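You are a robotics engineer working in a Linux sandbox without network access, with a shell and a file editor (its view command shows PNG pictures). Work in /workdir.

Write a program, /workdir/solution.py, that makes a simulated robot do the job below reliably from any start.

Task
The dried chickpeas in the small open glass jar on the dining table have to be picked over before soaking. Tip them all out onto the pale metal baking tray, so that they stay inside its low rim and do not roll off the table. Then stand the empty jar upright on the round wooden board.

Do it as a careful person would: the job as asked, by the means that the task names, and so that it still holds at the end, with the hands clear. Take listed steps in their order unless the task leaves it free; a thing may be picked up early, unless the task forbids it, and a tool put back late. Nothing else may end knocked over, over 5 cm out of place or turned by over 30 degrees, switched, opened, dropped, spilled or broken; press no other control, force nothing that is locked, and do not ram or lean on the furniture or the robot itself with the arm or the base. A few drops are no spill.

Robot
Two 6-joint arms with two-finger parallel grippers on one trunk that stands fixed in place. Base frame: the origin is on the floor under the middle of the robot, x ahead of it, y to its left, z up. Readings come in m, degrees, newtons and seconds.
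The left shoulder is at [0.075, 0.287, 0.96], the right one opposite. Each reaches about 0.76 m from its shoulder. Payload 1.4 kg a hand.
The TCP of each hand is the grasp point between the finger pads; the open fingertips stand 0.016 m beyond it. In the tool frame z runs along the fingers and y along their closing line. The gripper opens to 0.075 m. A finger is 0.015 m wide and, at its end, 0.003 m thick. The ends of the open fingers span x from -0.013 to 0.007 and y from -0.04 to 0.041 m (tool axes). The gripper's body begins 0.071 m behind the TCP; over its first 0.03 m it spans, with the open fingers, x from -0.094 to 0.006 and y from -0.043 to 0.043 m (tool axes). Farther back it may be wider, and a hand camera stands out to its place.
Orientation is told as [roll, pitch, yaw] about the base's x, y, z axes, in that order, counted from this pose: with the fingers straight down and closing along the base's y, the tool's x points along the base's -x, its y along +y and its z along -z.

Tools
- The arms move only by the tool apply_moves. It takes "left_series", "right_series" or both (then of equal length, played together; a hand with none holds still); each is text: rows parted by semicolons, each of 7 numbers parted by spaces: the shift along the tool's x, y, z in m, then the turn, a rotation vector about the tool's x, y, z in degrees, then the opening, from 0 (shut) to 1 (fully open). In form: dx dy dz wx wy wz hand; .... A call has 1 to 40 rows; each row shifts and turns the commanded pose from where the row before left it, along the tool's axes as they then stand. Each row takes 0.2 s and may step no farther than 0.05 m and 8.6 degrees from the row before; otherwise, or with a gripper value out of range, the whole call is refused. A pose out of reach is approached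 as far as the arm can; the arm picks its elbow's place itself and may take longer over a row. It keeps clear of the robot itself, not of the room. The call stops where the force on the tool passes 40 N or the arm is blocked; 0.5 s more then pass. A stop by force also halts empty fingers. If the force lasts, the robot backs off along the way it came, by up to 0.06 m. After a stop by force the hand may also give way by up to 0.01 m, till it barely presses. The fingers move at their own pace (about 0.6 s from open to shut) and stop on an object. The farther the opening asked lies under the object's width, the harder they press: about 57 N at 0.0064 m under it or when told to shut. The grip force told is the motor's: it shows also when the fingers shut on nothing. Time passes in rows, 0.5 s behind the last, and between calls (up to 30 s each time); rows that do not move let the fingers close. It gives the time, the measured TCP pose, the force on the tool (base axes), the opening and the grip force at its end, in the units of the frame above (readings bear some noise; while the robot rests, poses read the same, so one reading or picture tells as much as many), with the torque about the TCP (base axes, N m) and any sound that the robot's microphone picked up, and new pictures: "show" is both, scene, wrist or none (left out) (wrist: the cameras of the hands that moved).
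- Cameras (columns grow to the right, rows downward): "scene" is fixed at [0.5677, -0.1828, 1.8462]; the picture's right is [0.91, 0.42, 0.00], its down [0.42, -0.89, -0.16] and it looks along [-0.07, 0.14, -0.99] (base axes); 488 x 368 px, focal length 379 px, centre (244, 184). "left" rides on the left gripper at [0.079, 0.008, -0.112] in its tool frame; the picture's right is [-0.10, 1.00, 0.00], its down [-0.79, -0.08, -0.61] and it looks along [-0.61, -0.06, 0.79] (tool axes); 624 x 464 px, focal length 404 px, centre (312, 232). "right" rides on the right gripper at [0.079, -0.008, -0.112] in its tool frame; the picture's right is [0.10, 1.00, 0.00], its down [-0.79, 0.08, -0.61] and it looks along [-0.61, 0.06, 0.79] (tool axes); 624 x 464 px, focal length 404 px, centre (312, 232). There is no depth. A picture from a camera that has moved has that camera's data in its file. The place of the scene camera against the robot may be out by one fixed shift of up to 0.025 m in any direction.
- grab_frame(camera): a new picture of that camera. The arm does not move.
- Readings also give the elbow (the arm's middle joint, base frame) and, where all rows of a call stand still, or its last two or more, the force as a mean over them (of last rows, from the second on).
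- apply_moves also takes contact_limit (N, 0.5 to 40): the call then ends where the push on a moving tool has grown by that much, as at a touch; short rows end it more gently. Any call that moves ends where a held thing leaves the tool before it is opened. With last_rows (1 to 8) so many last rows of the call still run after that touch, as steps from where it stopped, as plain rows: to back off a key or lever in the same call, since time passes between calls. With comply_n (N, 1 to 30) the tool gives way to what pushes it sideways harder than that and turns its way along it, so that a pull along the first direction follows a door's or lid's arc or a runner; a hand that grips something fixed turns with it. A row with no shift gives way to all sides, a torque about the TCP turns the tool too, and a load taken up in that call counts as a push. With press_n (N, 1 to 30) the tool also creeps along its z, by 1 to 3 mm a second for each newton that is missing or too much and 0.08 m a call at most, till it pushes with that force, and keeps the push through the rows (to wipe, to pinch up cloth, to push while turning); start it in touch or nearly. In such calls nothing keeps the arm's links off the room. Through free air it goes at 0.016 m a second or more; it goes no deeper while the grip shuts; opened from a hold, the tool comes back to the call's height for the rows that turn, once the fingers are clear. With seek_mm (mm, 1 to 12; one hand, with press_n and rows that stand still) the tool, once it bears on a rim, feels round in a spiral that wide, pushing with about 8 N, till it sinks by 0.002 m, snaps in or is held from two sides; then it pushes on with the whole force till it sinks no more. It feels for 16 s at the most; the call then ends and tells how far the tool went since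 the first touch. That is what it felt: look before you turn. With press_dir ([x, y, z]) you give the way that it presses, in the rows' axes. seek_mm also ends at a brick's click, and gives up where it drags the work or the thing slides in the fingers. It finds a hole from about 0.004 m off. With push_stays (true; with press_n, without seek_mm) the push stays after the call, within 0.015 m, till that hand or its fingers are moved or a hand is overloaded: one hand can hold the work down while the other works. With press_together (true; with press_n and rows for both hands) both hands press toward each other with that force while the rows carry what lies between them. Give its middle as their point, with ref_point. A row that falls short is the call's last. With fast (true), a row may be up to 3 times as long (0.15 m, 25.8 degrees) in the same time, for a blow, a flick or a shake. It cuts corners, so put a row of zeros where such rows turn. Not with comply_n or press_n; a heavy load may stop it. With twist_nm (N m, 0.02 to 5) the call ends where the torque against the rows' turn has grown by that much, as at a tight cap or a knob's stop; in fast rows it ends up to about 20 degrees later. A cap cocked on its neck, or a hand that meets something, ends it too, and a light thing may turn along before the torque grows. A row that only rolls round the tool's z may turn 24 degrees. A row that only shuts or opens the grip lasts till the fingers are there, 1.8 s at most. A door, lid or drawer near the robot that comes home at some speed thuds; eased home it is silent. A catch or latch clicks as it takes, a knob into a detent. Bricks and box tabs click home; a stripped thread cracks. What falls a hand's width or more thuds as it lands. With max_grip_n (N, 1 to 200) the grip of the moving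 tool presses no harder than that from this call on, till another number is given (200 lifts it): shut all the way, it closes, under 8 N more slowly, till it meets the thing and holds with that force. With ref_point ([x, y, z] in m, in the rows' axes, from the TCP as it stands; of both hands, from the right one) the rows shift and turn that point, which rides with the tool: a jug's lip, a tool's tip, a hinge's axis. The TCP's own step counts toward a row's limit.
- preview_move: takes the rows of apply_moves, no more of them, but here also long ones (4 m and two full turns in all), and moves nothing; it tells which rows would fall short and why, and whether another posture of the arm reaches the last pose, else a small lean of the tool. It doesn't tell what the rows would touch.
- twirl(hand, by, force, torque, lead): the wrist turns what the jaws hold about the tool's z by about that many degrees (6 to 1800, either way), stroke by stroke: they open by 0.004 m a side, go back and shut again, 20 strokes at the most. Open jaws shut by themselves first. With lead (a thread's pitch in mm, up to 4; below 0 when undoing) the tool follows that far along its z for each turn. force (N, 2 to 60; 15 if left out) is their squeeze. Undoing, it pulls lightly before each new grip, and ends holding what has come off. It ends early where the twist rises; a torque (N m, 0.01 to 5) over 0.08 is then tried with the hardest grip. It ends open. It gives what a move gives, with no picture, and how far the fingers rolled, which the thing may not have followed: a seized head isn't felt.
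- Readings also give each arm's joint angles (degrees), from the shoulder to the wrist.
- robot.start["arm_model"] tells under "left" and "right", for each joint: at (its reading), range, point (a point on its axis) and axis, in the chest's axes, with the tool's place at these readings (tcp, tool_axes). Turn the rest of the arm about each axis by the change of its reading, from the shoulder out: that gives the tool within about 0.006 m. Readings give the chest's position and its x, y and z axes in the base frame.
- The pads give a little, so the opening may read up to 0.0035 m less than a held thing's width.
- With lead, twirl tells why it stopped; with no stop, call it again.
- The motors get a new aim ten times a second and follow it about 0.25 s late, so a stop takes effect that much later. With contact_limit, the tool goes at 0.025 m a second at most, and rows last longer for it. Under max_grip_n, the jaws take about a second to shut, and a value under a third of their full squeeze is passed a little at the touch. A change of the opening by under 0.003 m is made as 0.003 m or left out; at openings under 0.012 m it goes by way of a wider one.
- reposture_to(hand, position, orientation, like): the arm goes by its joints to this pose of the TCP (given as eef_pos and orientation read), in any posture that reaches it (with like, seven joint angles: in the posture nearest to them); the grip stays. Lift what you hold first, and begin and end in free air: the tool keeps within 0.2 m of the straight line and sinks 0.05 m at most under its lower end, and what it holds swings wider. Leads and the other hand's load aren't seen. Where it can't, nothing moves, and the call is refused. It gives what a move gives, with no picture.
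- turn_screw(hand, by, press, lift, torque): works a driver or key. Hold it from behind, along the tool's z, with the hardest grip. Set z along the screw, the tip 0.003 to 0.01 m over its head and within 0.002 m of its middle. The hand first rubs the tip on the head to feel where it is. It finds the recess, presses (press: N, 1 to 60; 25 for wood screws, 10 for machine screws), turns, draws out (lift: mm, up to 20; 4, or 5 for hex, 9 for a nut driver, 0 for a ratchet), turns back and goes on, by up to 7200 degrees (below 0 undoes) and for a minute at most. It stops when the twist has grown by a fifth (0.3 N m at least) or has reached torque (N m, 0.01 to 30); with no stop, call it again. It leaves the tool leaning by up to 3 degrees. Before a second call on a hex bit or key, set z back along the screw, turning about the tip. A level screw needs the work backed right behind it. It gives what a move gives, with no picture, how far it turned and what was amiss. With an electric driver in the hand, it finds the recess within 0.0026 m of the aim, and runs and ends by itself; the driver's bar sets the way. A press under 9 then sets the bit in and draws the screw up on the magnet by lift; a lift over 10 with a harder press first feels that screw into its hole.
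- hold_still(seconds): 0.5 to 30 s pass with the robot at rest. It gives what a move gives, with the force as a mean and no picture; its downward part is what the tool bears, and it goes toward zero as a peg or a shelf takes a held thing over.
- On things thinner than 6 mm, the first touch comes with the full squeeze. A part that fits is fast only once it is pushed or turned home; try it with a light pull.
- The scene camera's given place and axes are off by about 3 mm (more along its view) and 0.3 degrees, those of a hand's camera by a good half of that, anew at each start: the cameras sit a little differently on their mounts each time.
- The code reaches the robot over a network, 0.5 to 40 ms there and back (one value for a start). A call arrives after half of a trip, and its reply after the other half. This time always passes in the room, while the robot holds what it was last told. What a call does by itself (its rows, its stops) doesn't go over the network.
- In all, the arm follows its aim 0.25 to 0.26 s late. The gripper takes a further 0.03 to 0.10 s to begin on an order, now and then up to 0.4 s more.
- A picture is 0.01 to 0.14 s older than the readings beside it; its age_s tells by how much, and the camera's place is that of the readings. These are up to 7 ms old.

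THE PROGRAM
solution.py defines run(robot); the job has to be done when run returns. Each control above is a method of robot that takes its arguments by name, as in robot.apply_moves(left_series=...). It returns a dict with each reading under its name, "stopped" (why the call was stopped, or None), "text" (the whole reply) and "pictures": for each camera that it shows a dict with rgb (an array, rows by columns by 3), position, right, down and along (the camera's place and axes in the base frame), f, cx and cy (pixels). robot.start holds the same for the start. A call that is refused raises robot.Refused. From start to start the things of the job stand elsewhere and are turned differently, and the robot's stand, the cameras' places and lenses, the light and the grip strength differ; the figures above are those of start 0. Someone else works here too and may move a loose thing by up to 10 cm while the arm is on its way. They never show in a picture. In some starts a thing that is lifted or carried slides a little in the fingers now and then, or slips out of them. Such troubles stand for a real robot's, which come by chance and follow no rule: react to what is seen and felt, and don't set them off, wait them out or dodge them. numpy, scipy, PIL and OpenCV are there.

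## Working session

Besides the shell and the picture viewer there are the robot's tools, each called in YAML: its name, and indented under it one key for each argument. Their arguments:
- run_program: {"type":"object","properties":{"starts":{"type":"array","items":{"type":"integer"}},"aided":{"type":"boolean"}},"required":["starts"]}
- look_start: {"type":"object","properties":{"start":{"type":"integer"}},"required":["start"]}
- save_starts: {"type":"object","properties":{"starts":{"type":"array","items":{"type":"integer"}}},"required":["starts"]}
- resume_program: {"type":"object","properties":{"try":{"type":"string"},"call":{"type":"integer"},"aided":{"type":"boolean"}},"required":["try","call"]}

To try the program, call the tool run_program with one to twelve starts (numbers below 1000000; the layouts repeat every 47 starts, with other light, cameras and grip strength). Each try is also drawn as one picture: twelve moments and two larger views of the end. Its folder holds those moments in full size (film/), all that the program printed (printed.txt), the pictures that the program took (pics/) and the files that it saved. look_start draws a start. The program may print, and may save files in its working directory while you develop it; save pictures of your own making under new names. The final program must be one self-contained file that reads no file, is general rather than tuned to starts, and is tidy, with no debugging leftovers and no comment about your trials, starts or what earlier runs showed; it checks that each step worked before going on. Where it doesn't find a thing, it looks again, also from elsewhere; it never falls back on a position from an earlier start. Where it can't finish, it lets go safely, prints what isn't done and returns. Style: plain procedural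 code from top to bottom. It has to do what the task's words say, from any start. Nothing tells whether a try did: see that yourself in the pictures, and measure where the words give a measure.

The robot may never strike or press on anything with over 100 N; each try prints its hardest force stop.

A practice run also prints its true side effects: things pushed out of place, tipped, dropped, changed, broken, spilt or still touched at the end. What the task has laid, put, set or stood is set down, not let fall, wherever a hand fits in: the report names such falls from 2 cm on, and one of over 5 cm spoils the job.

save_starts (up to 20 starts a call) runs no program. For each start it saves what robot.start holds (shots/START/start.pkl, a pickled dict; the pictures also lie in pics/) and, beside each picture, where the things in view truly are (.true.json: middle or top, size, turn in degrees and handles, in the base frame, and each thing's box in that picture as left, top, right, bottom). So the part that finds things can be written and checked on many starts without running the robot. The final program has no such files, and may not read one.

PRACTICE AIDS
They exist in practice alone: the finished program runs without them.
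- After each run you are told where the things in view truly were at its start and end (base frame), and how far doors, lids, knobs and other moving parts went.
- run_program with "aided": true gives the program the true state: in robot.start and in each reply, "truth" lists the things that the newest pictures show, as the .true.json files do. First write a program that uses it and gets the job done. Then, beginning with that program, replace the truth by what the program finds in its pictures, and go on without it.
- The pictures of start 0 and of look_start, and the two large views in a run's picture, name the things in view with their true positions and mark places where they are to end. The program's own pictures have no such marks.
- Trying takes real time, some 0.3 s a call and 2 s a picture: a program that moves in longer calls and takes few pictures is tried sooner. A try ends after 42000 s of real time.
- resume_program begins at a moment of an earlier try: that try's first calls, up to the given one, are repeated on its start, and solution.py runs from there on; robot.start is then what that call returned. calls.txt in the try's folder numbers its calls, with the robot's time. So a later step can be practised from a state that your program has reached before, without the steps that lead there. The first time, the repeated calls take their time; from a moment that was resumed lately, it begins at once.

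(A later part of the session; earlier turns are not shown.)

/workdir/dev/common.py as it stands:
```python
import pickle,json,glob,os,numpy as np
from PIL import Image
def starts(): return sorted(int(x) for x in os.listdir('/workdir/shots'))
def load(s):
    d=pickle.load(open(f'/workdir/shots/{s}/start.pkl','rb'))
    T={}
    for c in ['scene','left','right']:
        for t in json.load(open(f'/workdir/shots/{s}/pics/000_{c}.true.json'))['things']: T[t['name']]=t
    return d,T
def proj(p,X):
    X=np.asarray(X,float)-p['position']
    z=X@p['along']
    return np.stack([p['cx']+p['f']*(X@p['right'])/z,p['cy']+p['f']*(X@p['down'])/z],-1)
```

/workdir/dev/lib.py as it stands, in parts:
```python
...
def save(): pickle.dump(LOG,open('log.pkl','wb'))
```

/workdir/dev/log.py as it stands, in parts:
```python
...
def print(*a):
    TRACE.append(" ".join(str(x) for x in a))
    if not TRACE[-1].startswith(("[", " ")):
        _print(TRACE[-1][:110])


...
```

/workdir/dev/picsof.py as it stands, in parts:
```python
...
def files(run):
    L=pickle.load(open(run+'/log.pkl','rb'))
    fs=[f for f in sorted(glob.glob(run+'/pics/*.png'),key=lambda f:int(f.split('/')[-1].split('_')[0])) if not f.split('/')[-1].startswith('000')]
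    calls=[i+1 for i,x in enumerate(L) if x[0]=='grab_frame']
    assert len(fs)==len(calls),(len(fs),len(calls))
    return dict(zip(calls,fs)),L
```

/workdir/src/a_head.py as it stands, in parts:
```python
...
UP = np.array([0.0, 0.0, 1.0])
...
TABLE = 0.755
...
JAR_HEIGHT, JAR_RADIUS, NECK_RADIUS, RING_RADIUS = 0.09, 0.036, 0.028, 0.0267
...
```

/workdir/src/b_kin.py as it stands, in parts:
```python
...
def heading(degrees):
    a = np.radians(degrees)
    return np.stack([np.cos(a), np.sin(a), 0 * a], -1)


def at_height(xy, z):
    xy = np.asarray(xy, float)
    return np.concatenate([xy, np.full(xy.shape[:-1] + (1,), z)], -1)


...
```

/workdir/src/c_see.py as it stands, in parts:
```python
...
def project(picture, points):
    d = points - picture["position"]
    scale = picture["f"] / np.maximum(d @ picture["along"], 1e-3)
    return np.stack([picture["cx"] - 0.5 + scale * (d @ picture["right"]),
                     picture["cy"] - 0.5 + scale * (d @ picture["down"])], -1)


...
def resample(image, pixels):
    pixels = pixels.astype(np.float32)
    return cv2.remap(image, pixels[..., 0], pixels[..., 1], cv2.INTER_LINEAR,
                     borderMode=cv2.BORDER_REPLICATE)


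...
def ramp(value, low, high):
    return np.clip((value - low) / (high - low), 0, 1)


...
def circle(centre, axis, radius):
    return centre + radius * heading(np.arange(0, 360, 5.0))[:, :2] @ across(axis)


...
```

```bash
cd /workdir; cat src/f_job.py; cat dev/build.sh dev/topple.py dev/log.py
```

```text
# ---------------------------------------------------------------- finding the things

def look_at(arm, world, kinds):
    """Find the tray or the board anew in the scene camera; gives the picture and how far they have moved."""
    picture, moved = take_picture(arm, "scene"), 0
    for kind in kinds:
        found = find_flat_thing(picture, kind)
        if found:
            if kind in world:
                swing = abs(np.sin(found["yaw"] - world[kind]["yaw"])) * TRAY_HALF[0]
                moved = max(moved, np.linalg.norm(found["at"] - world[kind]["at"]) + swing)
            world[kind] = found
            world["table"].append(found["at"] + outline(kind)[0] @ flat_turn(found["yaw"]).T)
    return picture, moved


def guess_jar(picture, world):
    """The likeliest place of the jar; a place counts for less each time it has been tried in vain."""
    peas = [] if world["emptied"] else pea_guesses(picture, world)
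    last = world["last_seen"]
    if last is None:
        last = peas[0] if peas else (world["tray"]["at"] + world["board"]["at"]) / 2
    guesses = [xy for xy in peas if np.linalg.norm(xy - last) < 0.16] + mouth_guesses(picture, last) + [last] + peas
    guesses = np.vstack(guesses + [last + 0.1 * heading(np.arange(0, 360, 60))[:, :2]])
    return guesses[np.argmin(failures(world, guesses) + 0.3 * np.arange(len(guesses)))]


def survey(arms, world):
    """With the arms out of the way, find the tray, the board and, if its place is in doubt, the jar."""
    for arm in arms.values():
        park(arm)
    picture, _ = look_at(arms["right"], world, ("tray", "board"))
    if "tray" not in world or "board" not in world:
        raise Trouble("the tray or the board is not to be seen")
    if world["jar"] is None:
        world["jar"] = guess_jar(picture, world)
    return picture


def jar_seen(world, xy):
    world.update(jar=xy, last_seen=xy)


def jar_lost(world, xy):
    world.update(jar=None, last_seen=xy)


# ---------------------------------------------------------------- taking the jar and setting it down

def lean_of(sight):
    """The hand leans against its readings; the standing jar shows by how much."""
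    return turn(np.cross(UP, unit(sight["up"])))


def sight_mouth(arm, sight, reach, lean=14):
    """Look for the standing jar's mouth near where it was sighted; gives its place and its axis, or None."""
    tcp = measured_pose(arm)[0]
    guess = tcp + lean_of(sight) @ (sight["mouth"] - tcp)
    ring = find_ring(take_picture(arm, arm["hand"]), guess, unit(sight["up"]), reach, 0.025, lean)
    return ring and (ring["centre"] - tcp, ring["axis"])


def track_jar(arm, world, sight, reach):
    """Take a new sight of the jar from above it; it has to stand about where the grip was planned for."""
    seen = sight_mouth(arm, sight, reach)
    if not seen:
        world["jar"] = None
        raise Trouble("the jar is not where it was expected")
    sight["up"] = sight["up"] + seen[1]
    sight["mouth"] = measured_pose(arm)[0] + lean_of(sight).T @ seen[0]
    jar_seen(world, sight["mouth"][:2])
    if np.linalg.norm(world["jar"] - sight["planned"]) > 0.045:
        raise Trouble("the jar stands elsewhere")


def close_in(arm, world, pitch):
    """Bring the open fingers around the jar's neck, guided by the hand camera."""
    foot = foot_at(world, world["jar"])
    level = aim(best_grip(arm, foot, pitch)[0], pitch)
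    back, grasp = way_back(level, pitch), -level @ seat(pitch)
    sight = {"mouth": foot + JAR_HEIGHT * UP, "up": 0.3 * UP, "planned": foot[:2]}
    travel(arm, sight["mouth"] + grasp + HOVER * back, level)
    track_jar(arm, world, sight, 0.12)

    for _ in range(4):
        slide(arm, sight["mouth"] + grasp + NEAR * back, lean_of(sight) @ level, 0.01, mended_lead(arm))
        track_jar(arm, world, sight, 0.06)
        aside = np.linalg.norm(np.cross(sight["mouth"] + grasp - measured_pose(arm)[0], back))
        if aside < 0.003:
            break
    if aside > 0.007:
        raise Trouble("the hand does not come to rest over the jar")

    for _ in range(4):
        slide(arm, sight["mouth"] + grasp, lean_of(sight) @ level, 0.008, mended_lead(arm))
        tcp, seen = measured_pose(arm)[0], sight_mouth(arm, sight, 0.025, 30)
        if seen:
            mouth = tcp + lean_of(sight).T @ seen[0]
            if np.linalg.norm(mouth[:2] - world["jar"]) > 0.011 or seen[1] @ unit(sight["up"]) < np.cos(0.2):
                raise Trouble("the jar gives way to the fingers")
            sight["mouth"] = mouth
        miss = np.linalg.norm((sight["mouth"] + grasp - tcp) * [1, 1, 1.5])
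        if miss < 0.004:
            break
    if miss > 0.014:
        raise Trouble("the fingers do not get down around the jar's neck")
    arm.update(pitch=pitch, mouth=seat(pitch), jar_axis=level.T @ UP, skew=level.T @ lean_of(sight) @ level)


def check_hold(arm):
    """Make sure that the jar is still in the fingers, and measure how it sits in them."""
    if not holds_jar(arm):
        raise Trouble("the jar is not in the fingers")
    picture = take_picture(arm, arm["hand"])
    tcp, axes = measured_pose(arm)
    ring = find_ring(picture, tcp + axes @ arm["mouth"], axes @ arm["jar_axis"], 0.012, 0.015, 40)
    if ring:
        arm["mouth"] = axes.T @ (ring["centre"] - tcp)
        arm["jar_axis"] = unit(axes.T @ ring["axis"] * [1, 0, 1])
    return picture, ring


def grip_neck(arm):
    """Seat the nearly shut fingers on the jar's shoulder, or they would ride up off the short neck; then shut them.

    The robot takes a brush on both sides for a hold and stops where that ends, which does no harm here."""
    with suppress(Trouble):
        work_fingers(arm, [0.94, 0.88, 0.83, 0.78])
    with suppress(Trouble):
        withdraw(arm, -UP, 0.007)
    with suppress(Trouble):
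        work_fingers(arm, [0.73, 0])
    work_fingers(arm, [0])


def pick_up(arm, world, pitch):
    """Grip the jar's neck and lift the jar a little."""
    world["failed"].append((world["jar"], (arm["hand"], pitch)))
    close_in(arm, world, pitch)
    world["placed"] = False
    grip_neck(arm)
    if not 0.05 < grip_width(arm) < 0.06:
        let_go(arm)
        jar_lost(world, world["jar"])
        raise Trouble("the fingers missed the jar's neck")
    world["stood"].append(world["jar"])
    world["table"].append(world["jar"] + JAR_RADIUS * heading(np.arange(0, 360, 30))[:, :2])
    world["failed"] = []
    axes = tool_pose(arm, intended_joints(arm))[1]
    lifted = within_reach(arm, measured_pose(arm)[0] + CARRY_HEIGHT * UP, axes)
    slide(arm, lifted, axes)
    slide(arm, lifted, axes, lead=lag(arm))
    check_hold(arm)


def let_go(arm):
    work_fingers(arm, [0.74, 0.8, 0.9, 1, 1])
    withdraw(arm, way_back(arm["command"][1], arm["pitch"]), HOVER)


def wrist_side(arm):
    return -np.sign(intended_joints(arm)[5] * arm["sign"][2])


def carry_over(arm, foot):
    """Bring the jar, upright and low, over this place; gives the pose in which it would stand there."""
    slid = np.degrees(np.arctan2(-arm["jar_axis"][2], -arm["jar_axis"][0])) % 360 - arm["pitch"]
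    pitch = arm["pitch"] + np.sign(slid) * np.clip(abs(slid) - 3, 0, 25)
    axes = aim(best_grip(arm, foot, pitch, wrist_side(arm))[0], pitch) @ arm["skew"]
    tcp = foot + JAR_HEIGHT * UP - axes @ arm["mouth"]
    travel(arm, tcp + CARRY_HEIGHT * UP, axes, step=4)
    return tcp, axes


def set_down(arm, world, foot):
    """Lower the jar onto this place till the arm stops following, let go, and see that the jar stands."""
    check_hold(arm)
    tcp, axes = carry_over(arm, foot)
    slide(arm, tcp + 0.018 * UP, axes, step=0.008, lead=lag(arm))
    reached = [measured_pose(arm)[0][2]]
    for height in np.arange(0.012, -0.05, -0.006):
        slide(arm, tcp + height * UP, axes, step=0.004)
        reached.append(measured_pose(arm)[0][2])
        if len(reached) > 2 and reached[-3] - reached[-1] < 0.0025:
            break
    slide(arm, tcp + (height + 0.006) * UP, axes)
    if not holds_jar(arm):
        raise Trouble("the jar is not in the fingers")
    tcp, axes = measured_pose(arm)
    sight = {"mouth": tcp + axes @ arm["mouth"], "up": axes @ arm["jar_axis"] + UP}
    jar_lost(world, sight["mouth"][:2])
    let_go(arm)
    seen = sight_mouth(arm, sight, 0.05)
    if seen:
        sight["up"] = seen[1]
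        jar_seen(world, (measured_pose(arm)[0] + lean_of(sight).T @ seen[0])[:2])


def put_aside(arms, arm, world):
    """Stand the held jar on a bare place from which the job can go on."""
    places, liking = stations(arms, world)
    merit = best_grip(arm, places, arm["pitch"], wrist_side(arm))[1]
    foot = places[np.argmax(np.where(merit > 0, np.minimum(merit, 8) * liking, merit))]
    carry_over(arm, foot)
    set_down(arm, world, foot)


def move_jar(arms, world):
    """Carry the jar to a bare place from which the job can go on."""
    merit, (hand, pitch, foot) = best_carry(arms, world, foot_at(world, world["jar"]), *stations(arms, world))
    if merit < -3:
        world["failed"].append((world["jar"], None))
        world["jar"] = None
        raise Trouble("the jar is out of reach")
    pick_up(arms[hand], world, pitch)
    carry_over(arms[hand], foot)
    set_down(arms[hand], world, foot)


# ---------------------------------------------------------------- the steps of the job

def follow_tilts(arm, path, rows, swings=(0,)):
    for i, joints in enumerate(path):
        goal = joints + [swings[i % len(swings)], 0, 0, 0, 0, 0]
        drive(arm, np.linspace(intended_joints(arm), goal, rows + 1)[1:], mended_lead(arm))
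        if not holds_jar(arm):
            raise Trouble("the jar is not in the fingers")
        arm["way_up"].insert(0, joints)


def turn_upright(arm):
    """Take the tilted jar back the way it came, a little higher."""
    poses = [tool_pose(arm, joints) for joints in arm["way_up"]]
    arm["way_up"] = []
    if poses:
        drive(arm, [solve_joints(arm, tcp + 0.01 * UP, axes)[0] for tcp, axes in poses])


def check_seat(arm, world):
    """A jar that has slid to the fingertips is better gripped anew before it is tipped."""
    if (seat(POUR_PITCH) - arm["mouth"]) @ arm["jar_axis"] > 0.009 and world["regrips"] < 2:
        world["regrips"] += 1
        raise Trouble("the jar has slid to the fingertips")


def pour(arm, world):
    """Tip the held jar slowly over the tray till its mouth shows no more peas; tells whether it did.

    The jar swings from side to side meanwhile, so that the peas do not heap up higher than the rim.
    If peas stay behind, the last tilts are planned anew for the way the jar now sits in the fingers."""
    for _ in range(3):
        check_seat(arm, world)
        spot, tilts, path = plan_pour(arm, world)
        travel(arm, *tool_pose(arm, path[0]), step=4)
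        if look_at(arm, world, ("tray",))[1] < 0.015:
            break
    check_hold(arm)
    check_seat(arm, world)
    arm["way_up"] = [path[0]]
    follow_tilts(arm, path[tilts < 90][1::2], 4)
    follow_tilts(arm, path[tilts > 90], 7, spreading_swings(arm, world, spot))
    for _ in range(3):
        work_fingers(arm, [0] * 4)
        picture, ring = check_hold(arm)
        if ring and not shows_peas(picture, ring):
            return True
        steeper = chain_poses(arm, spot, tilts[-3:])
        follow_tilts(arm, path[-3:] if steeper is None else steeper, 4)
    return False


def empty_jar(arms, world):
    arm, start = arms["right"], foot_at(world, world["jar"])
    if best_grip(arm, start, POUR_PITCH)[1] * trust(world, start, ("right", POUR_PITCH)) < POUR_MERIT:
        move_jar(arms, world)
        return
    pick_up(arm, world, POUR_PITCH)
    world["seen_empty"] = pour(arm, world)
    world["pours"] += 1
    world["emptied"] = world["seen_empty"] or world["pours"] == 3
    turn_upright(arm)
    check_hold(arm)
    put_aside(arms, arm, world)


def stand_on_board(arms, world):
    start = foot_at(world, world["jar"])
    merit, (hand, pitch, foot) = best_carry(arms, world, start, *board_places(world))
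    detour, (_, _, station) = best_carry(arms, world, start, *stations(arms, world))
    if merit <= 0 or (merit < min(CARRY_MERIT, detour / 1.5) and np.linalg.norm(station - start) > 0.04):
        move_jar(arms, world)
        return
    arm = arms[hand]
    pick_up(arm, world, pitch)
    carry_over(arm, foot)
    if look_at(arm, world, ("board",))[1] > 0.02:
        places, liking = board_places(world)
        merit = best_grip(arm, places, pitch)[1] * liking
        if merit.max() <= 0:
            raise Trouble("the board has been moved out of this grip's reach")
        foot = places[merit.argmax()]
    set_down(arm, world, foot)
    world["placed"] = True


def free_hands(arms, world):
    """Set down a jar that is still held, and open a hand that has lost it."""
    for arm in arms.values():
        if holds_jar(arm):
            turn_upright(arm)
            rise_to(arm, TABLE + CARRY_HEIGHT)
            put_aside(arms, arm, world)
        elif arm["opening"] == 0:
            jar_lost(world, measured_pose(arm)[0][:2])
            arm["way_up"] = []
            rise_to(arm, TABLE + JAR_HEIGHT + 0.03)
            work_fingers(arm, [1])


def is_done(world):
    return world["emptied"] and world["placed"] and board_gap(world, world["jar"]) < -2 * JAR_RADIUS


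def run(robot):
    arms = make_arms(robot)
    world = {"jar": None, "last_seen": None, "stood": [], "table": [], "failed": [],
             "regrips": 0, "pours": 0, "seen_empty": False, "emptied": False, "placed": False}
    for _ in range(30):
        try:
            free_hands(arms, world)
            picture = survey(arms, world)
            if is_done(world):
                print("Done: the chickpeas lie on the tray and the empty jar stands on the board."
                      if world["seen_empty"] and peas_on_tray(picture, world)
                      else "Not done: the jar stands on the board, but not all chickpeas are known to be on the tray.")
                return
            if world["emptied"]:
                stand_on_board(arms, world)
            else:
                empty_jar(arms, world)
        except (Trouble, robot.Refused) as trouble:
            print("Taking the job up again:", trouble)
    try:
        free_hands(arms, world)
        for arm in arms.values():
            park(arm)
    except (Trouble, robot.Refused) as trouble:
        print("The hands could not be cleared:", trouble)
    print("Not done:", "the jar is not known to stand on the board." if world["emptied"]
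          else "the jar has not been emptied onto the tray, nor stood on the board.")
#!/bin/bash
# build.sh [dev] -> solution.py
cd /workdir
python3 - "$@" <<'PY'
import glob,sys
parts=[open(f).read().strip('\n') for f in sorted(glob.glob('src/*.py'))]
if len(sys.argv)>1: parts+=[open('dev/%s.py'%a).read().strip('\n') for a in sys.argv[1:]]
open('solution.py','w').write('\n\n\n'.join(parts)+'\n')
PY
# ---- development only: push the emptied jar over, then photograph it
def lying_poses(arm, pitch, at, theta):
    lean = np.arange(-180, 180, 5.0)
    jar = Rotation.from_euler("ZYZ", np.stack([theta + 0 * lean, 70 + 0 * lean, -lean], 1), degrees=True).as_matrix()
    axis = aim(0, pitch).T @ UP
    axes = jar @ np.vstack([across(axis), axis])
    tcp = at_height(at, TABLE + 0.095) + 0.04 * heading(theta) - axes @ seat(pitch)
    pts = hand_points(tcp, axes)
    spare = np.minimum(solve_joints(arm, tcp, axes)[1], solve_joints(arm, tcp - 0.025 * UP, axes)[1])
    spare = np.minimum(np.minimum(spare, 500 * (body_gap(arm, pts) - 0.02)), 500 * (pts[..., 2].min(-1) - TABLE - 0.055))
    i = spare.argmax()
    return spare[i], tcp[i], axes[i]


def knock_over(arms, world, theta):
    foot = foot_at(world, world["jar"])
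    at = foot[:2] + 0.035 * heading(theta)[:2]
    if min(tray_gap(world, at), board_gap(world, at)) < 0.05 or at[0] < foot[0]:
        at = foot[:2] + [0.02, 0]
    _, hand, pitch = max((min(best_grip(arms[h], foot, p)[1], lying_poses(arms[h], p, at, theta)[0], 10) * q, h, p) for h in HANDS
                         for p, q in ((80.0, 1), (70.0, .8), (60.0, .6), (50.0, .4), (152.0, .7)))
    arm = arms[hand]
    pick_up(arm, world, pitch)
    m, tcp, axes = lying_poses(arm, pitch, at, theta)
    print("LAY", hand, pitch, m)
    travel(arm, tcp, axes)
    slide(arm, tcp - 0.025 * UP, axes, lead=lag(arm))
    with suppress(Trouble):
        work_fingers(arm, [0.74, 0.8, 0.9, 1, 1])
    withdraw(arm, -axes[:, 2], 0.04)
    rise_to(arm, TABLE + 0.13)
    jar_lost(world, foot[:2])


def true_jar(arm):
    t = arm["shared"]["robot"].grab_frame(camera="scene")["truth"]
    t = t.get("things", t) if isinstance(t, dict) else t
    j = next((x for x in t if "jar" in x["name"]), None)
    print(" TRUTH", j)
    return j


def _run(robot):
    arms = make_arms(robot)
    world = {"jar": None, "last_seen": None, "stood": [], "table": [], "failed": [],
             "regrips": 0, "pours": 0, "seen_empty": False, "emptied": False, "placed": False}
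    theta = float(robot.start["pictures"]["scene"]["rgb"].sum() % 360)
    for _ in range(10):
        try:
            free_hands(arms, world)
            survey(arms, world)
            if world["emptied"]:
                print("THETA", theta)
                knock_over(arms, world, theta)
                break
            empty_jar(arms, world)
        except Trouble as e:
            print("again", e)
    for arm in arms.values():
        park(arm)
    j = true_jar(arms["right"])
    if j is None or j["tilt"] < 60:
        return
    c = np.array(j["centre"])
    for arm in arms.values():
        out = np.degrees(np.arctan2(*(c[:2] - arm["base"])[::-1]))
        yaw = theta if np.cos(np.radians(theta - out)) > 0 else theta + 180
        done = False
        for pitch in (80, 70, 60):
            axes = aim(yaw, pitch)
            spots = [c - b * heading(yaw) + h * UP for b, h in ((0.07, 0.10), (0.04, 0.065), (-0.01, 0.06))]
            if all(solve_joints(arm, p, axes)[1] > 2 and body_gap(arm, hand_points(p, axes)) > 0.02 for p in spots):
                for p in spots:
                    travel(arm, p, axes)
                    take_picture(arm, arm["hand"])
                done = True
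                break
        park(arm)
# ---- development only
import pickle, time, traceback
np.set_printoptions(precision=4, suppress=True, linewidth=200)
_run = run
LOG = []
TRACE = []
_print = print


def print(*a):
    TRACE.append(" ".join(str(x) for x in a))
    if not TRACE[-1].startswith(("[", " ")):
        _print(TRACE[-1][:110])


class Proxy:
    def __init__(self, robot):
        self.r, self.start, self.Refused, self.n = robot, robot.start, robot.Refused, 0

    def __getattr__(self, name):
        def call(**kw):
            r = getattr(self.r, name)(**kw)
            self.n += 1
            small = {k: v for k, v in r.items() if k != "pictures"}
            small["pictures"] = {c: {k: v for k, v in p.items() if k != "rgb"} for c, p in (r.get("pictures") or {}).items()}
            LOG.append((name, kw, small))
            msg = "[%d] %s" % (self.n, name if name != "apply_moves" else "")
            for h in HANDS:
                if h + "_series" in kw:
                    rows = kw[h + "_series"].count(";") + 1
                    msg += " t %.1f %s x%d at %s w %.4f gf %.0f F %s" % (r["clock"], h, rows, np.array(r[h + "_eef_pos"]), r[h + "_gripper_width"], r[h + "_gripper_force"], r[h + "_ft_force"])
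            if name == "grab_frame":
                msg += " " + kw["camera"]
                t = r.get("truth")
                if isinstance(t, dict):
                    t = t.get("things", t)
                for x in t or []:
                    if "jar" in x["name"]:
                        msg += " TRUE jar %s" % x["centre"]
            if r.get("stopped"):
                msg += " STOPPED " + str(r["stopped"])
            for k in r:
                if "sound" in k and r[k]:
                    msg += " SOUND " + str(r[k])
            print(msg)
            return r
        return call


def _wrap(name, after=None, before=None):
    inner = globals()[name]

    def outer(*a, **k):
        if before:
            before(*a, **k)
        r = inner(*a, **k)
        if after:
            after(r, *a, **k)
        return r
    globals()[name] = outer


def _true_jar():
    t = LOG[-1][2].get("truth")
    t = t.get("things", t) if isinstance(t, dict) else t
    return next((np.array(x["centre"]) for x in t or [] if "jar" in x["name"]), None)


def _held(r, arm):
    tcp, axes = measured_pose(arm)
    c, t = tcp + axes @ (arm["mouth"] - 0.045 * arm["jar_axis"]), _true_jar()
    print("   HELD mouth %s depth %.1f pitch %.0f tilt %.0f true-read %s" % (np.round(1000 * arm["mouth"], 1), 1000 * arm["mouth"] @ arm["jar_axis"], np.degrees(np.arctan2(-arm["jar_axis"][2], -arm["jar_axis"][0])) % 360,
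          np.degrees(np.arccos((axes @ arm["jar_axis"])[2])), None if t is None else np.round(1000 * (t - c))))


_wrap("find_ring", lambda r, *a, **k: print("   ring", r and "%s axis %s sup %.2f" % (r["centre"], np.round(r["axis"], 2), r["support"])))
_wrap("check_hold", _held)
_wrap("chain_poses", lambda r, arm, spot, tilts: print("   spot", spot, tilts[0], tilts[-1], r is not None))
_wrap("spreading_swings", lambda r, arm, world, spot: print("   swings", r, "margin %.3f" % -tray_gap(world, spot)))
_wrap("find_flat_thing", lambda r, p, kind: print("   ", kind, r and "%s yaw %.0f score %.2f" % (r["at"], np.degrees(r["yaw"]), r["score"])))
_wrap("pea_guesses", lambda r, *a: print("    pea guesses", r))
_wrap("mouth_guesses", lambda r, *a: print("    mouth guesses", r))
_wrap("guess_jar", lambda r, *a: print("    guess", r))
_wrap("shows_peas", lambda r, *a: print("    PEAS", r))
_wrap("best_carry", lambda r, *a: print("    carry", "%.1f" % np.max(r[0]), r[1]))
_wrap("track_jar", lambda r, arm, world, sight, reach: print("    sight", sight["mouth"], "off", np.round(1000 * (sight["mouth"] - measured_pose(arm)[0]), 1)))
_wrap("pick_up", before=lambda arm, world, pitch: print(" == PICK", arm["hand"], pitch, world["jar"]))
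_wrap("set_down", before=lambda arm, world, foot: print(" == SET", foot))


def run(robot):
    t = time.process_time()
    try:
        _run(Proxy(robot))
    except Exception:
        print("CRASH", traceback.format_exc()[-100:])
        print(" " + traceback.format_exc())
    print(" cpu %.1f" % (time.process_time() - t))
    open("trace.txt", "w").write("\n".join(TRACE) + "\n")
    pickle.dump(LOG, open("log.pkl", "wb"))
```

```bash
cd /workdir; cat dev/v_ly.py dev/picsof.py dev/mont.py dev/src.py dev/sub.py; ls runs | tail -30; grep -h -E "THETA|TRUTH|LAY" runs/029_*/trace.txt | cut -c1-330
```

```text
from src import *
from picsof import load as lp, files
import glob,re,sys
from PIL import Image,ImageDraw
runs=sys.argv[1:]
W=Image.new('RGB',(7*220,len(runs)*220))
for i,r in enumerate(runs):
    F,L=files(r); T=open(r+'/trace.txt').read().split('\n'); k=[j for j,l in enumerate(T) if 'TRUTH' in l][-1]
    c0=int(re.match(r'\[(\d+)',T[k-1])[1]); cen=np.array(eval(T[k][7:])['centre'])
    for j,c in enumerate([c for c in sorted(F) if c>=c0][:7]):
        p=lp(F[c]); x,y=project(p,cen); h=0.085*p['f']/((cen-p['position'])@p['along'])
        W.paste(Image.fromarray(p['rgb']).crop((int(x-h),int(y-h),int(x+h),int(y+h))).resize((220,220),Image.BICUBIC),(j*220,i*220))
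W.save('../pics/a1.png')
# map call number -> picture file of a run
import glob,pickle,json,re
import numpy as np
from PIL import Image
def load(f):
    p=json.load(open(f[:-4]+'.json')); p={k:np.array(v) if isinstance(v,list) else v for k,v in p.items()}; p['rgb']=np.array(Image.open(f).convert('RGB')); return p
def files(run):
    L=pickle.load(open(run+'/log.pkl','rb'))
    fs=[f for f in sorted(glob.glob(run+'/pics/*.png'),key=lambda f:int(f.split('/')[-1].split('_')[0])) if not f.split('/')[-1].startswith('000')]
    calls=[i+1 for i,x in enumerate(L) if x[0]=='grab_frame']
    assert len(fs)==len(calls),(len(fs),len(calls))
    return dict(zip(calls,fs)),L
import sys
from PIL import Image, ImageDraw
out=sys.argv[1]; cols=int(sys.argv[2]); sc=float(sys.argv[3]); fs=sys.argv[4:]
w,h=int(624*sc),int(464*sc)
W=Image.new('RGB',(cols*w,-(-len(fs)//cols)*h))
for i,f in enumerate(fs):
    im=Image.open(f).convert('RGB').resize((w,h),Image.LANCZOS); ImageDraw.Draw(im).text((3,3),'/'.join(f.split('/')[-3::2])[-34:],fill=(0,255,255)); W.paste(im,(i%cols*w,i//cols*h))
W.save(out)
import glob
for f in sorted(glob.glob('/workdir/src/*.py')): exec(compile(open(f).read(),f,'exec'))
from common import starts,load
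np.set_printoptions(precision=3,suppress=True,linewidth=190)
class FakeRobot:
    def __init__(s,d): s.start=d
def sub(f,a,b):
    f='/workdir/src/'+f; s=open(f).read(); assert s.count(a)==1,(f,a,s.count(a))
    open(f,'w').write(s.replace(a,b))
026_start513
026_start514
026_start515
026_start516
027_start517
027_start527
027_start530
027_start531
027_start535
027_start537
027_start539
027_start545
027_start552
027_start558
027_start561
027_start563
028_start1
028_start10
028_start13
028_start20
028_start3
028_start7
029_start1
029_start10
029_start13
029_start20
029_start3
029_start31
029_start6
029_start7
THETA 107.0
LAY left 152.0 9.140924081462467
 TRUTH {'name': 'jelly jar', 'centre': [0.36, 0.047, 0.79], 'size': [0.072, 0.072, 0.09], 'yaw': -171.0, 'tilt': 92, 'foot_top_z': [0.743, 0.836]}
THETA 74.0
LAY left 60.0 9.418746160419625
 TRUTH {'name': 'jelly jar', 'centre': [0.482, 0.003, 0.794], 'size': [0.072, 0.072, 0.09], 'yaw': 35.0, 'tilt': 86, 'foot_top_z': [0.753, 0.835]}
THETA 266.0
LAY right 152.0 9.140924081462467
 TRUTH {'name': 'jelly jar', 'centre': [0.447, -0.001, 0.79], 'size': [0.072, 0.072, 0.09], 'yaw': 171.0, 'tilt': 91, 'foot_top_z': [0.738, 0.841]}
THETA 291.0
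LAY right 60.0 6.811064117153606
 TRUTH {'name': 'jelly jar', 'centre': [0.311, -0.39, 0.79], 'size': [0.072, 0.072, 0.09], 'yaw': -160.0, 'tilt': 92, 'foot_top_z': [0.752, 0.827]}
THETA 325.0
LAY right 152.0 3.6985627550754714
 TRUTH {'name': 'jelly jar', 'centre': [0.468, -0.039, 0.79], 'size': [0.072, 0.072, 0.09], 'yaw': 48.0, 'tilt': 92, 'foot_top_z': [0.743, 0.836]}
 TRUTH {'name': 'jelly jar', 'centre': [0.527, 0.006, 0.79], 'size': [0.072, 0.072, 0.09], 'yaw': -56.0, 'tilt': 91, 'foot_top_z': [0.738, 0.841]}
THETA 106.0
LAY left 152.0 9.140924081462467
 TRUTH {'name': 'jelly jar', 'centre': [0.456, 0.03, 0.79], 'size': [0.072, 0.072, 0.09], 'yaw': 19.0, 'tilt': 92, 'foot_top_z': [0.743, 0.836]}
THETA 289.0
THETA 289.0
LAY right 152.0 9.140924081462467
 TRUTH {'name': 'jelly jar', 'centre': [0.465, -0.042, 0.79], 'size': [0.072, 0.072, 0.09], 'yaw': 19.0, 'tilt': 91, 'foot_top_z': [0.738, 0.841]}
```

View /workdir/pics/a1.png

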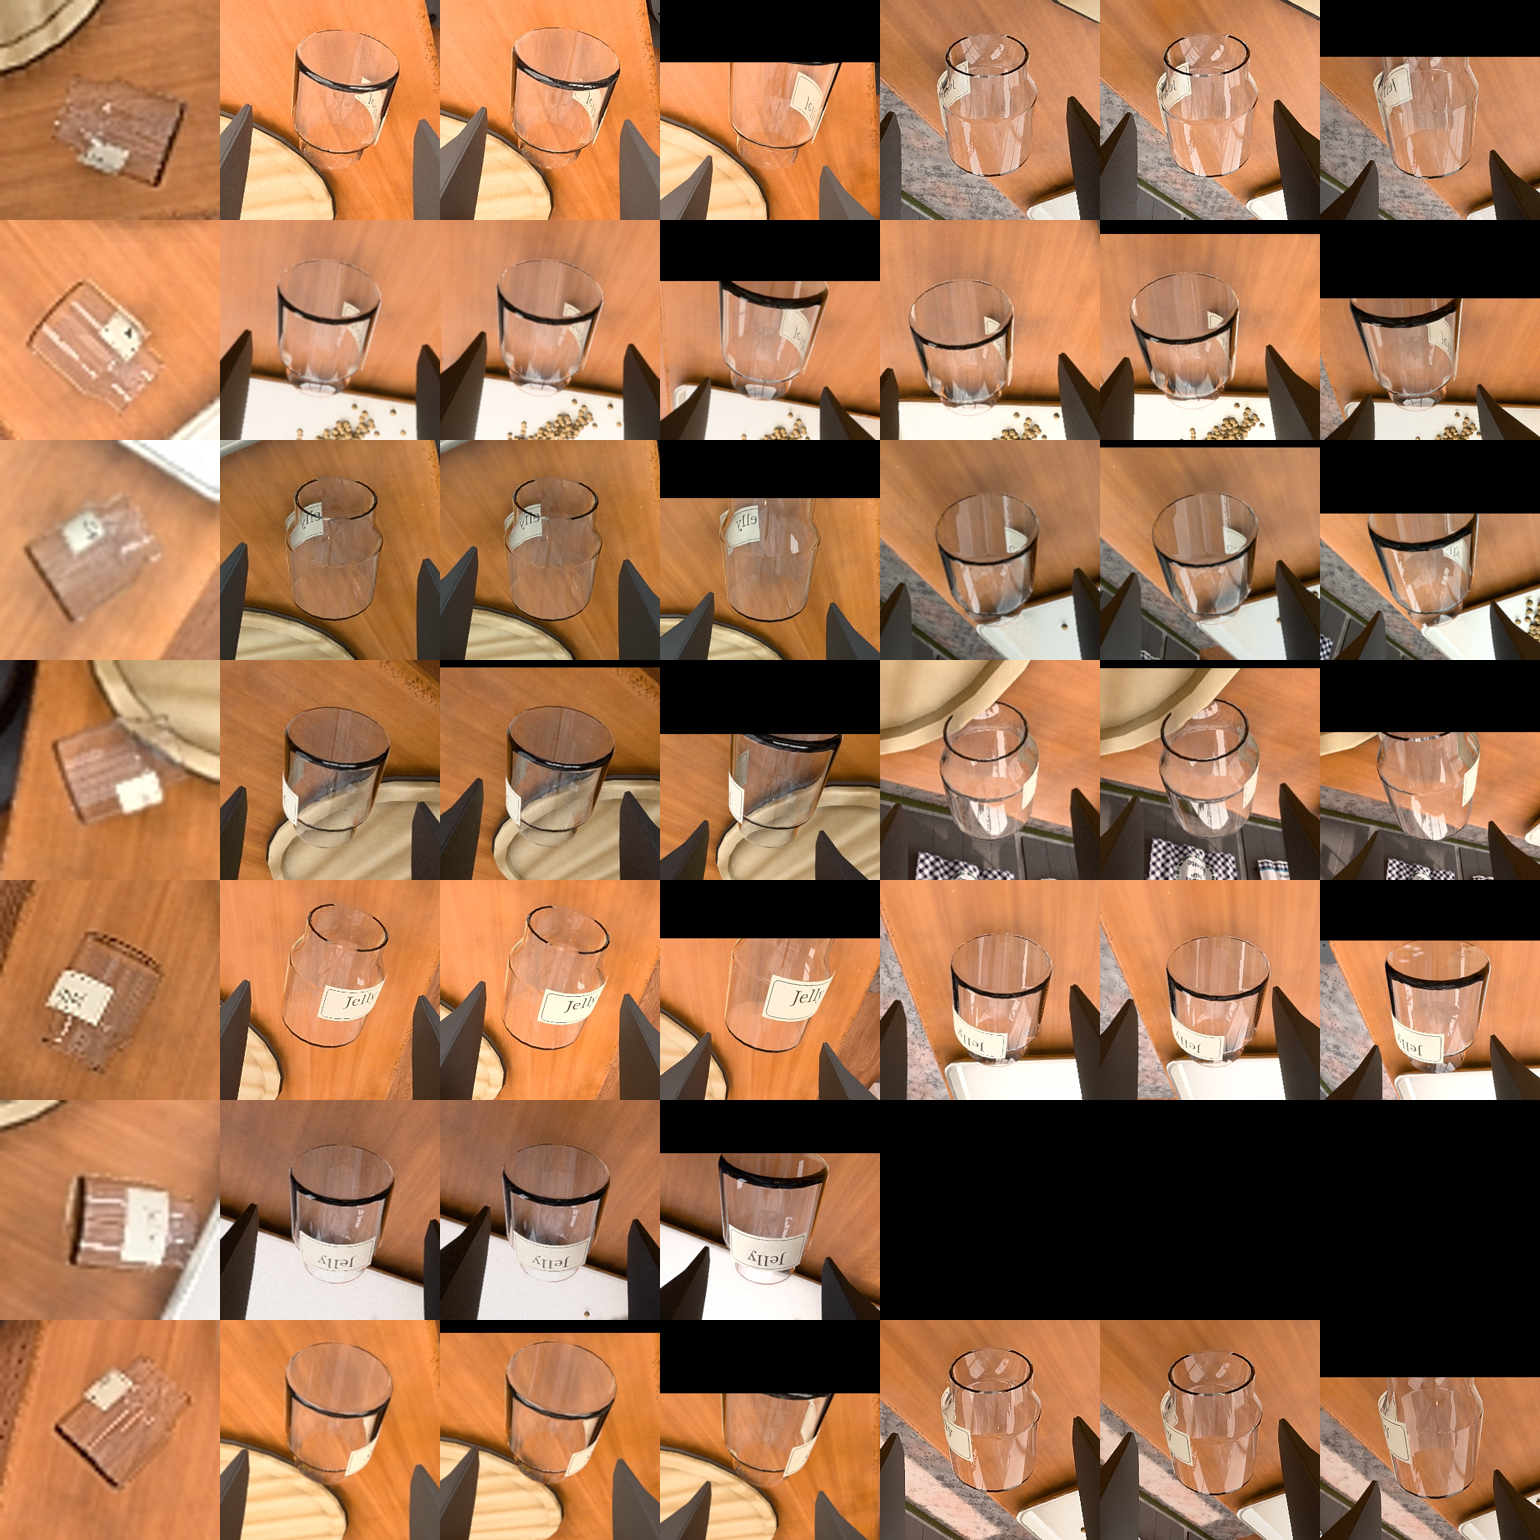

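```bash
cd /workdir/dev; cat > lyset.py <<'E'
from src import *
from picsof import load as lp, files
import re,glob,pickle
def surveys(run):
    """(call, file, history files) for each survey picture; history = last survey picture before each good grip"""
    F,L=files(run); T=open(run+'/trace.txt').read().split('\n')
    out=[];hist=[];last=None;picking=False
    for i,l in enumerate(T):
        m=re.match(r'\[(\d+)\] grab_frame scene',l)
        if m and ((i+2<len(T) and 'tray' in T[i+1] and 'board' in T[i+2]) or 'TRUTH' in T[i+1]):
            last=F[int(m[1])]; out.append((int(m[1]),last,list(hist)))
        if '== PICK' in l: picking=True
        if picking and 'HELD' in l or (picking and 'not in the fingers' in l):
            hist.append(last); picking=False
        if 'Taking' in l or 'again' in l: picking=False
    return out
if __name__=='__main__':
    from PIL import Image
    runs=sorted(glob.glob('../runs/029_*'))+['../runs/024_start488','../runs/027_start537','../runs/026_start514']
    W=Image.new('RGB',(4*488,3*368))
    for i,r in enumerate(runs):
        S=surveys(r); c,f,h=S[-1]; print(r,c,len(S),len(h))
        lg=lambda f:np.log(cv2.GaussianBlur(lp(f)['rgb'].astype(np.float32),(0,0),0.8)+10)
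        now=lg(f); d=np.min([np.abs(now-lg(e)).max(-1) for e in h],0)
        W.paste(Image.fromarray(np.clip(d*800,0,255).astype(np.uint8)),(i%4*488,i//4*368))
    W.save('../pics/a2.png')
E
python3 lyset.py
```

```text
../runs/029_start1 78 3 2
../runs/029_start10 100 4 2
../runs/029_start13 81 3 2
../runs/029_start20 107 4 3
../runs/029_start3 78 3 2
../runs/029_start31 201 11 4
../runs/029_start6 79 3 2
../runs/029_start7 101 4 2
../runs/024_start488 190 20 3
../runs/027_start537 223 30 2
../runs/026_start514 118 20 2
```

View /workdir/pics/a2.png

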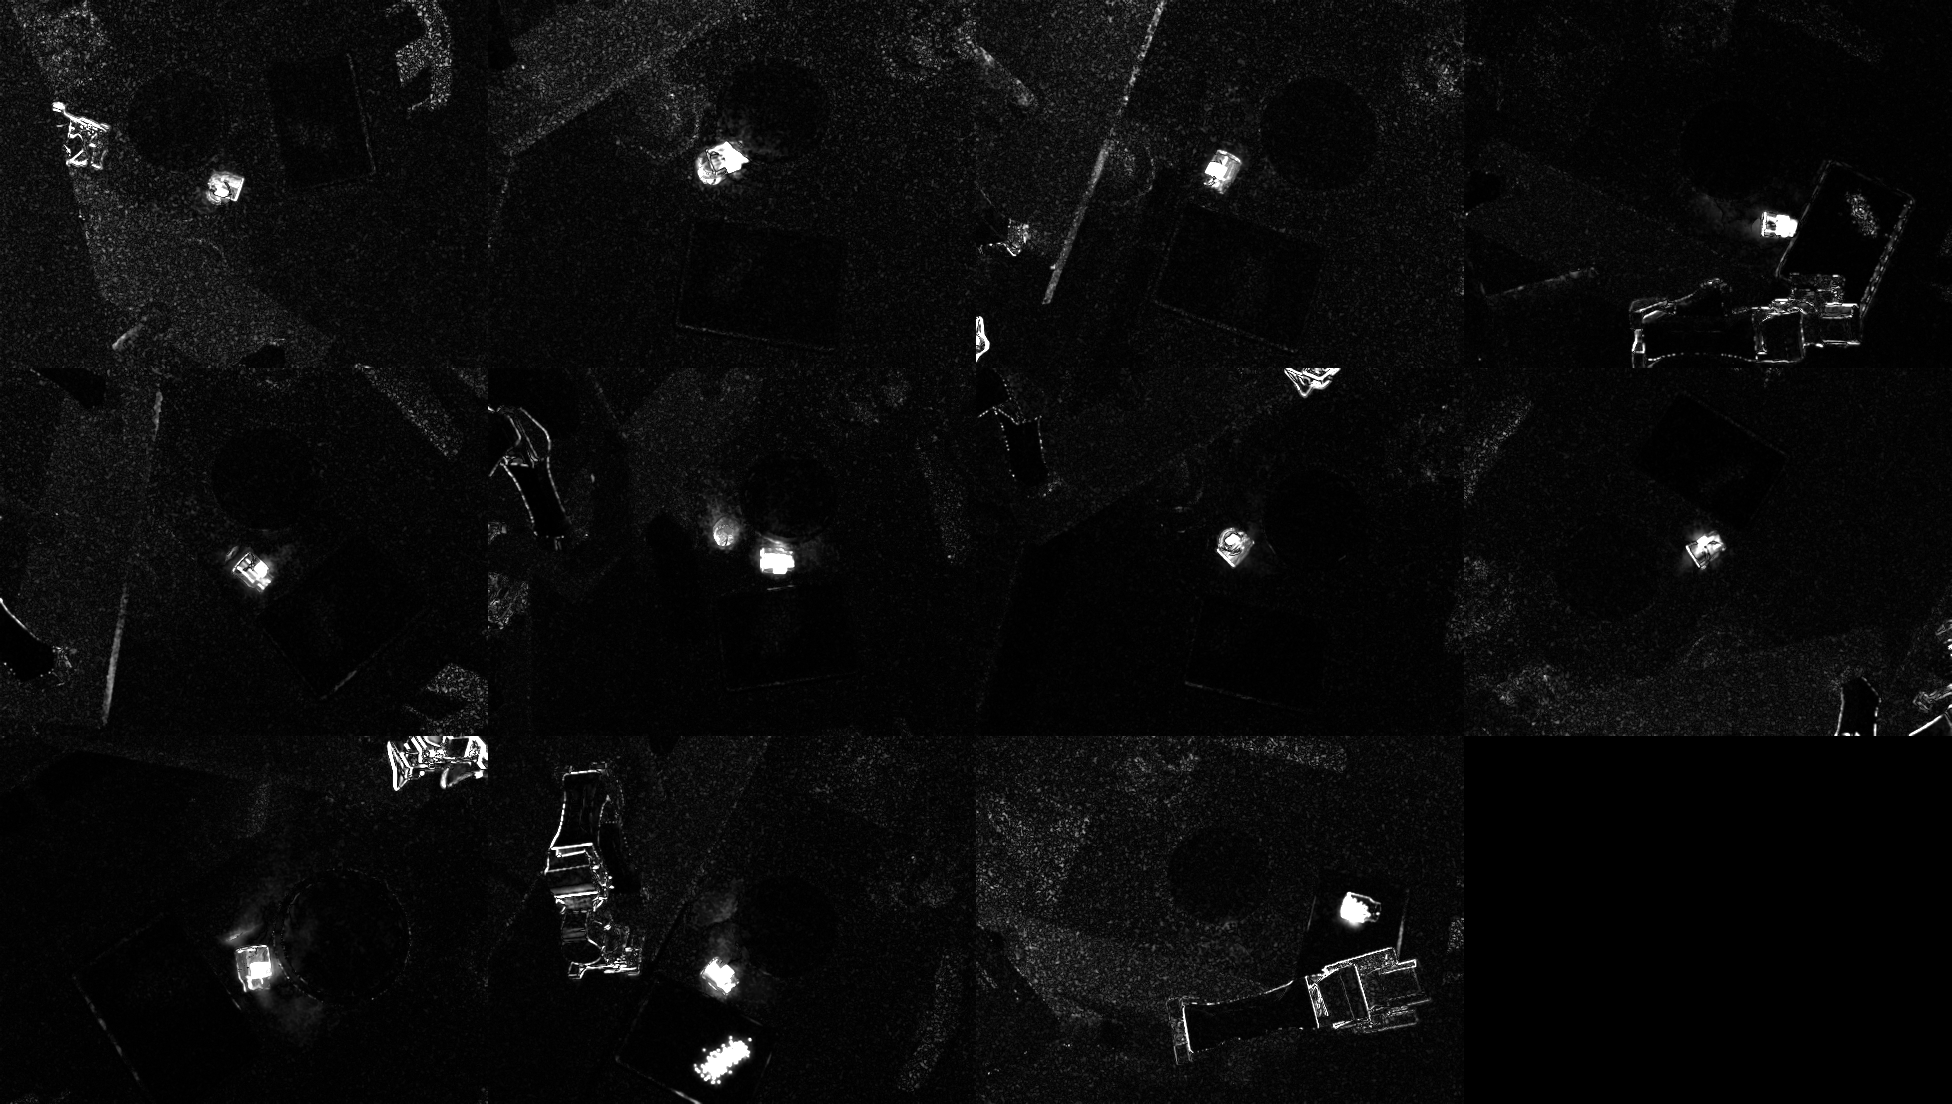

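```bash
cd /workdir/dev; cat > t_ly.py <<'E'
from lyset import *
from PIL import Image,ImageDraw
import sys
JAR_PROFILE=((-0.045,JAR_RADIUS),(0.017,JAR_RADIUS),(0.029,NECK_RADIUS),(0.045,NECK_RADIUS))
def jar_hoops(centre,axis):
    return np.array([circle(centre+along*axis,axis,radius) for along,radius in JAR_PROFILE])
def silhouette(picture,centre,axis):
    hoops=project(picture,jar_hoops(centre,axis))-project(picture,centre)+30
    mask=np.zeros((61,61),np.uint8)
    for pair in zip(hoops,hoops[1:]):
        cv2.fillConvexPoly(mask,cv2.convexHull(np.rint(np.vstack(pair)*16).astype(np.int32)),255,cv2.LINE_AA,4)
    return mask/np.float32(255)
def find_changed(picture,earlier,near,we=1.0):
    now,*before=[np.log(cv2.GaussianBlur(p['rgb'].astype(np.float32),(0,0),0.8)+10) for p in [picture]+earlier]
    change=ramp(np.abs(now-before).max(-1).min(0),0.04,0.14)
    gy,gx=np.gradient(now,axis=(0,1))
    steps=np.arange(-0.2,0.2,0.002); grid=near+np.stack(np.meshgrid(steps,steps),-1)
    res=[]
    for axis in [UP]+list(heading(np.arange(0,360,6.0))):
        h=TABLE+(0.045 if axis[2] else JAR_RADIUS)
        m=silhouette(picture,at_height(near,h),axis)
        m=np.minimum(m,cv2.erode(m,np.ones((2,2)))*0.5+m*0.5) if 0 else m
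        soft=cv2.GaussianBlur(m,(0,0),2.5)
        k=m-soft; k=k/k[k>0].sum()
        area=cv2.filter2D(change,-1,m/m.sum())
        step=cv2.filter2D(change,-1,k)
        ky,kx=np.gradient(cv2.GaussianBlur(m,(0,0),0.6)); w=np.hypot(kx,ky)
        ang=np.arctan2(ky,kx); edge=0
        if axis[2]:
            E=[ramp(np.abs(gx*np.cos(a)+gy*np.sin(a)).max(-1),0.0,0.05).astype(np.float32) for a in np.arange(12)*np.pi/12]
        b=np.rint(ang/np.pi*12)%12
        for j in range(12):
            edge=edge+cv2.filter2D(E[j]-0.5*E[(j+6)%12],-1,(w*(b==j)/w.sum()).astype(np.float32))
        sc=resample((area*(step+we*edge)).astype(np.float32),project(picture,at_height(grid,h)))
        c=np.unravel_index(sc.argmax(),sc.shape); res.append((sc[c],at_height(grid[c],h),axis))
    return res
if __name__=='__main__':
    runs=sorted(glob.glob('../runs/029_*'))+['../runs/024_start488','../runs/027_start537','../runs/026_start514']
    W=Image.new('RGB',(6*300,2*300))
    for i,r in enumerate(runs):
        S=surveys(r); c,f,h=S[-1]; p=lp(f); T=open(r+'/trace.txt').read()
        tr=re.findall(r"TRUTH (.*)",T)
        if tr: near=np.array(eval(tr[-1])['centre'][:2])
        else: near=np.array({'488':(0.45,-0.05),'537':(0.45,0),'514':(0.45,-0.5)}[r[-3:]])
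        res=find_changed(p,[lp(e) for e in h],near+[0.04,0.04])
        best=max(res[1:],key=lambda x:x[0]); opp=max([x[0] for x in res[1:] if x[2]@best[2]<0.5])
        print(r,'stand %.2f lie %.2f other %.2f'%(res[0][0],best[0],opp),best[1],'%.0f'%(np.degrees(np.arctan2(best[2][1],best[2][0]))%360),near,re.findall('THETA (.*)',T))
        x,y=project(p,best[1]); x,y=int(x),int(y); im=Image.fromarray(p['rgb']).crop((x-30,y-30,x+30,y+30)).resize((300,300),Image.BICUBIC); d=ImageDraw.Draw(im)
        for hoop in jar_hoops(best[1],best[2]):
            for q in (project(p,hoop[::4])-[x-30,y-30]+0.5)*5: d.ellipse([q[0]-1,q[1]-1,q[0]+1,q[1]+1],fill=(0,255,255))
        W.paste(im,(i%6*300,i//6*300))
    W.save('../pics/a3.png')
E
time python3 t_ly.py
```

```text
../runs/029_start1 stand 0.77 lie 0.94 other 0.84 [0.352 0.037 0.791] 108 [0.36  0.047] ['107.0']
../runs/029_start10 stand 0.69 lie 0.76 other 0.74 [0.48  0.011 0.791] 72 [0.482 0.003] ['74.0']
../runs/029_start13 stand 0.87 lie 0.94 other 0.85 [ 0.439 -0.013  0.791] 264 [ 0.447 -0.001] ['266.0']
../runs/029_start20 stand 0.66 lie 0.87 other 0.71 [ 0.307 -0.406  0.791] 294 [ 0.311 -0.39 ] ['291.0']
../runs/029_start3 stand 0.59 lie 0.89 other 0.75 [ 0.46  -0.053  0.791] 324 [ 0.468 -0.039] ['325.0']
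../runs/029_start31 stand 0.83 lie 1.10 other 0.97 [0.513 0.008 0.791] 36 [0.527 0.006] []
../runs/029_start6 stand 0.71 lie 0.82 other 0.69 [0.452 0.044 0.791] 102 [0.456 0.03 ] ['106.0']
../runs/029_start7 stand 0.56 lie 0.83 other 0.67 [ 0.467 -0.028  0.791] 294 [ 0.465 -0.042] ['289.0', '289.0']
../runs/024_start488 stand 0.70 lie 0.93 other 0.72 [0.572 0.136 0.791] 18 [ 0.45 -0.05] []
../runs/027_start537 stand 0.01 lie 0.01 other 0.01 [ 0.29  -0.16   0.791] 42 [0.45 0.  ] []
../runs/026_start514 stand 0.75 lie 0.84 other 0.59 [ 0.46  -0.522  0.791] 270 [ 0.45 -0.5 ] []
real	1m4.964s
user	1m5.019s
sys	0m0.104s
```

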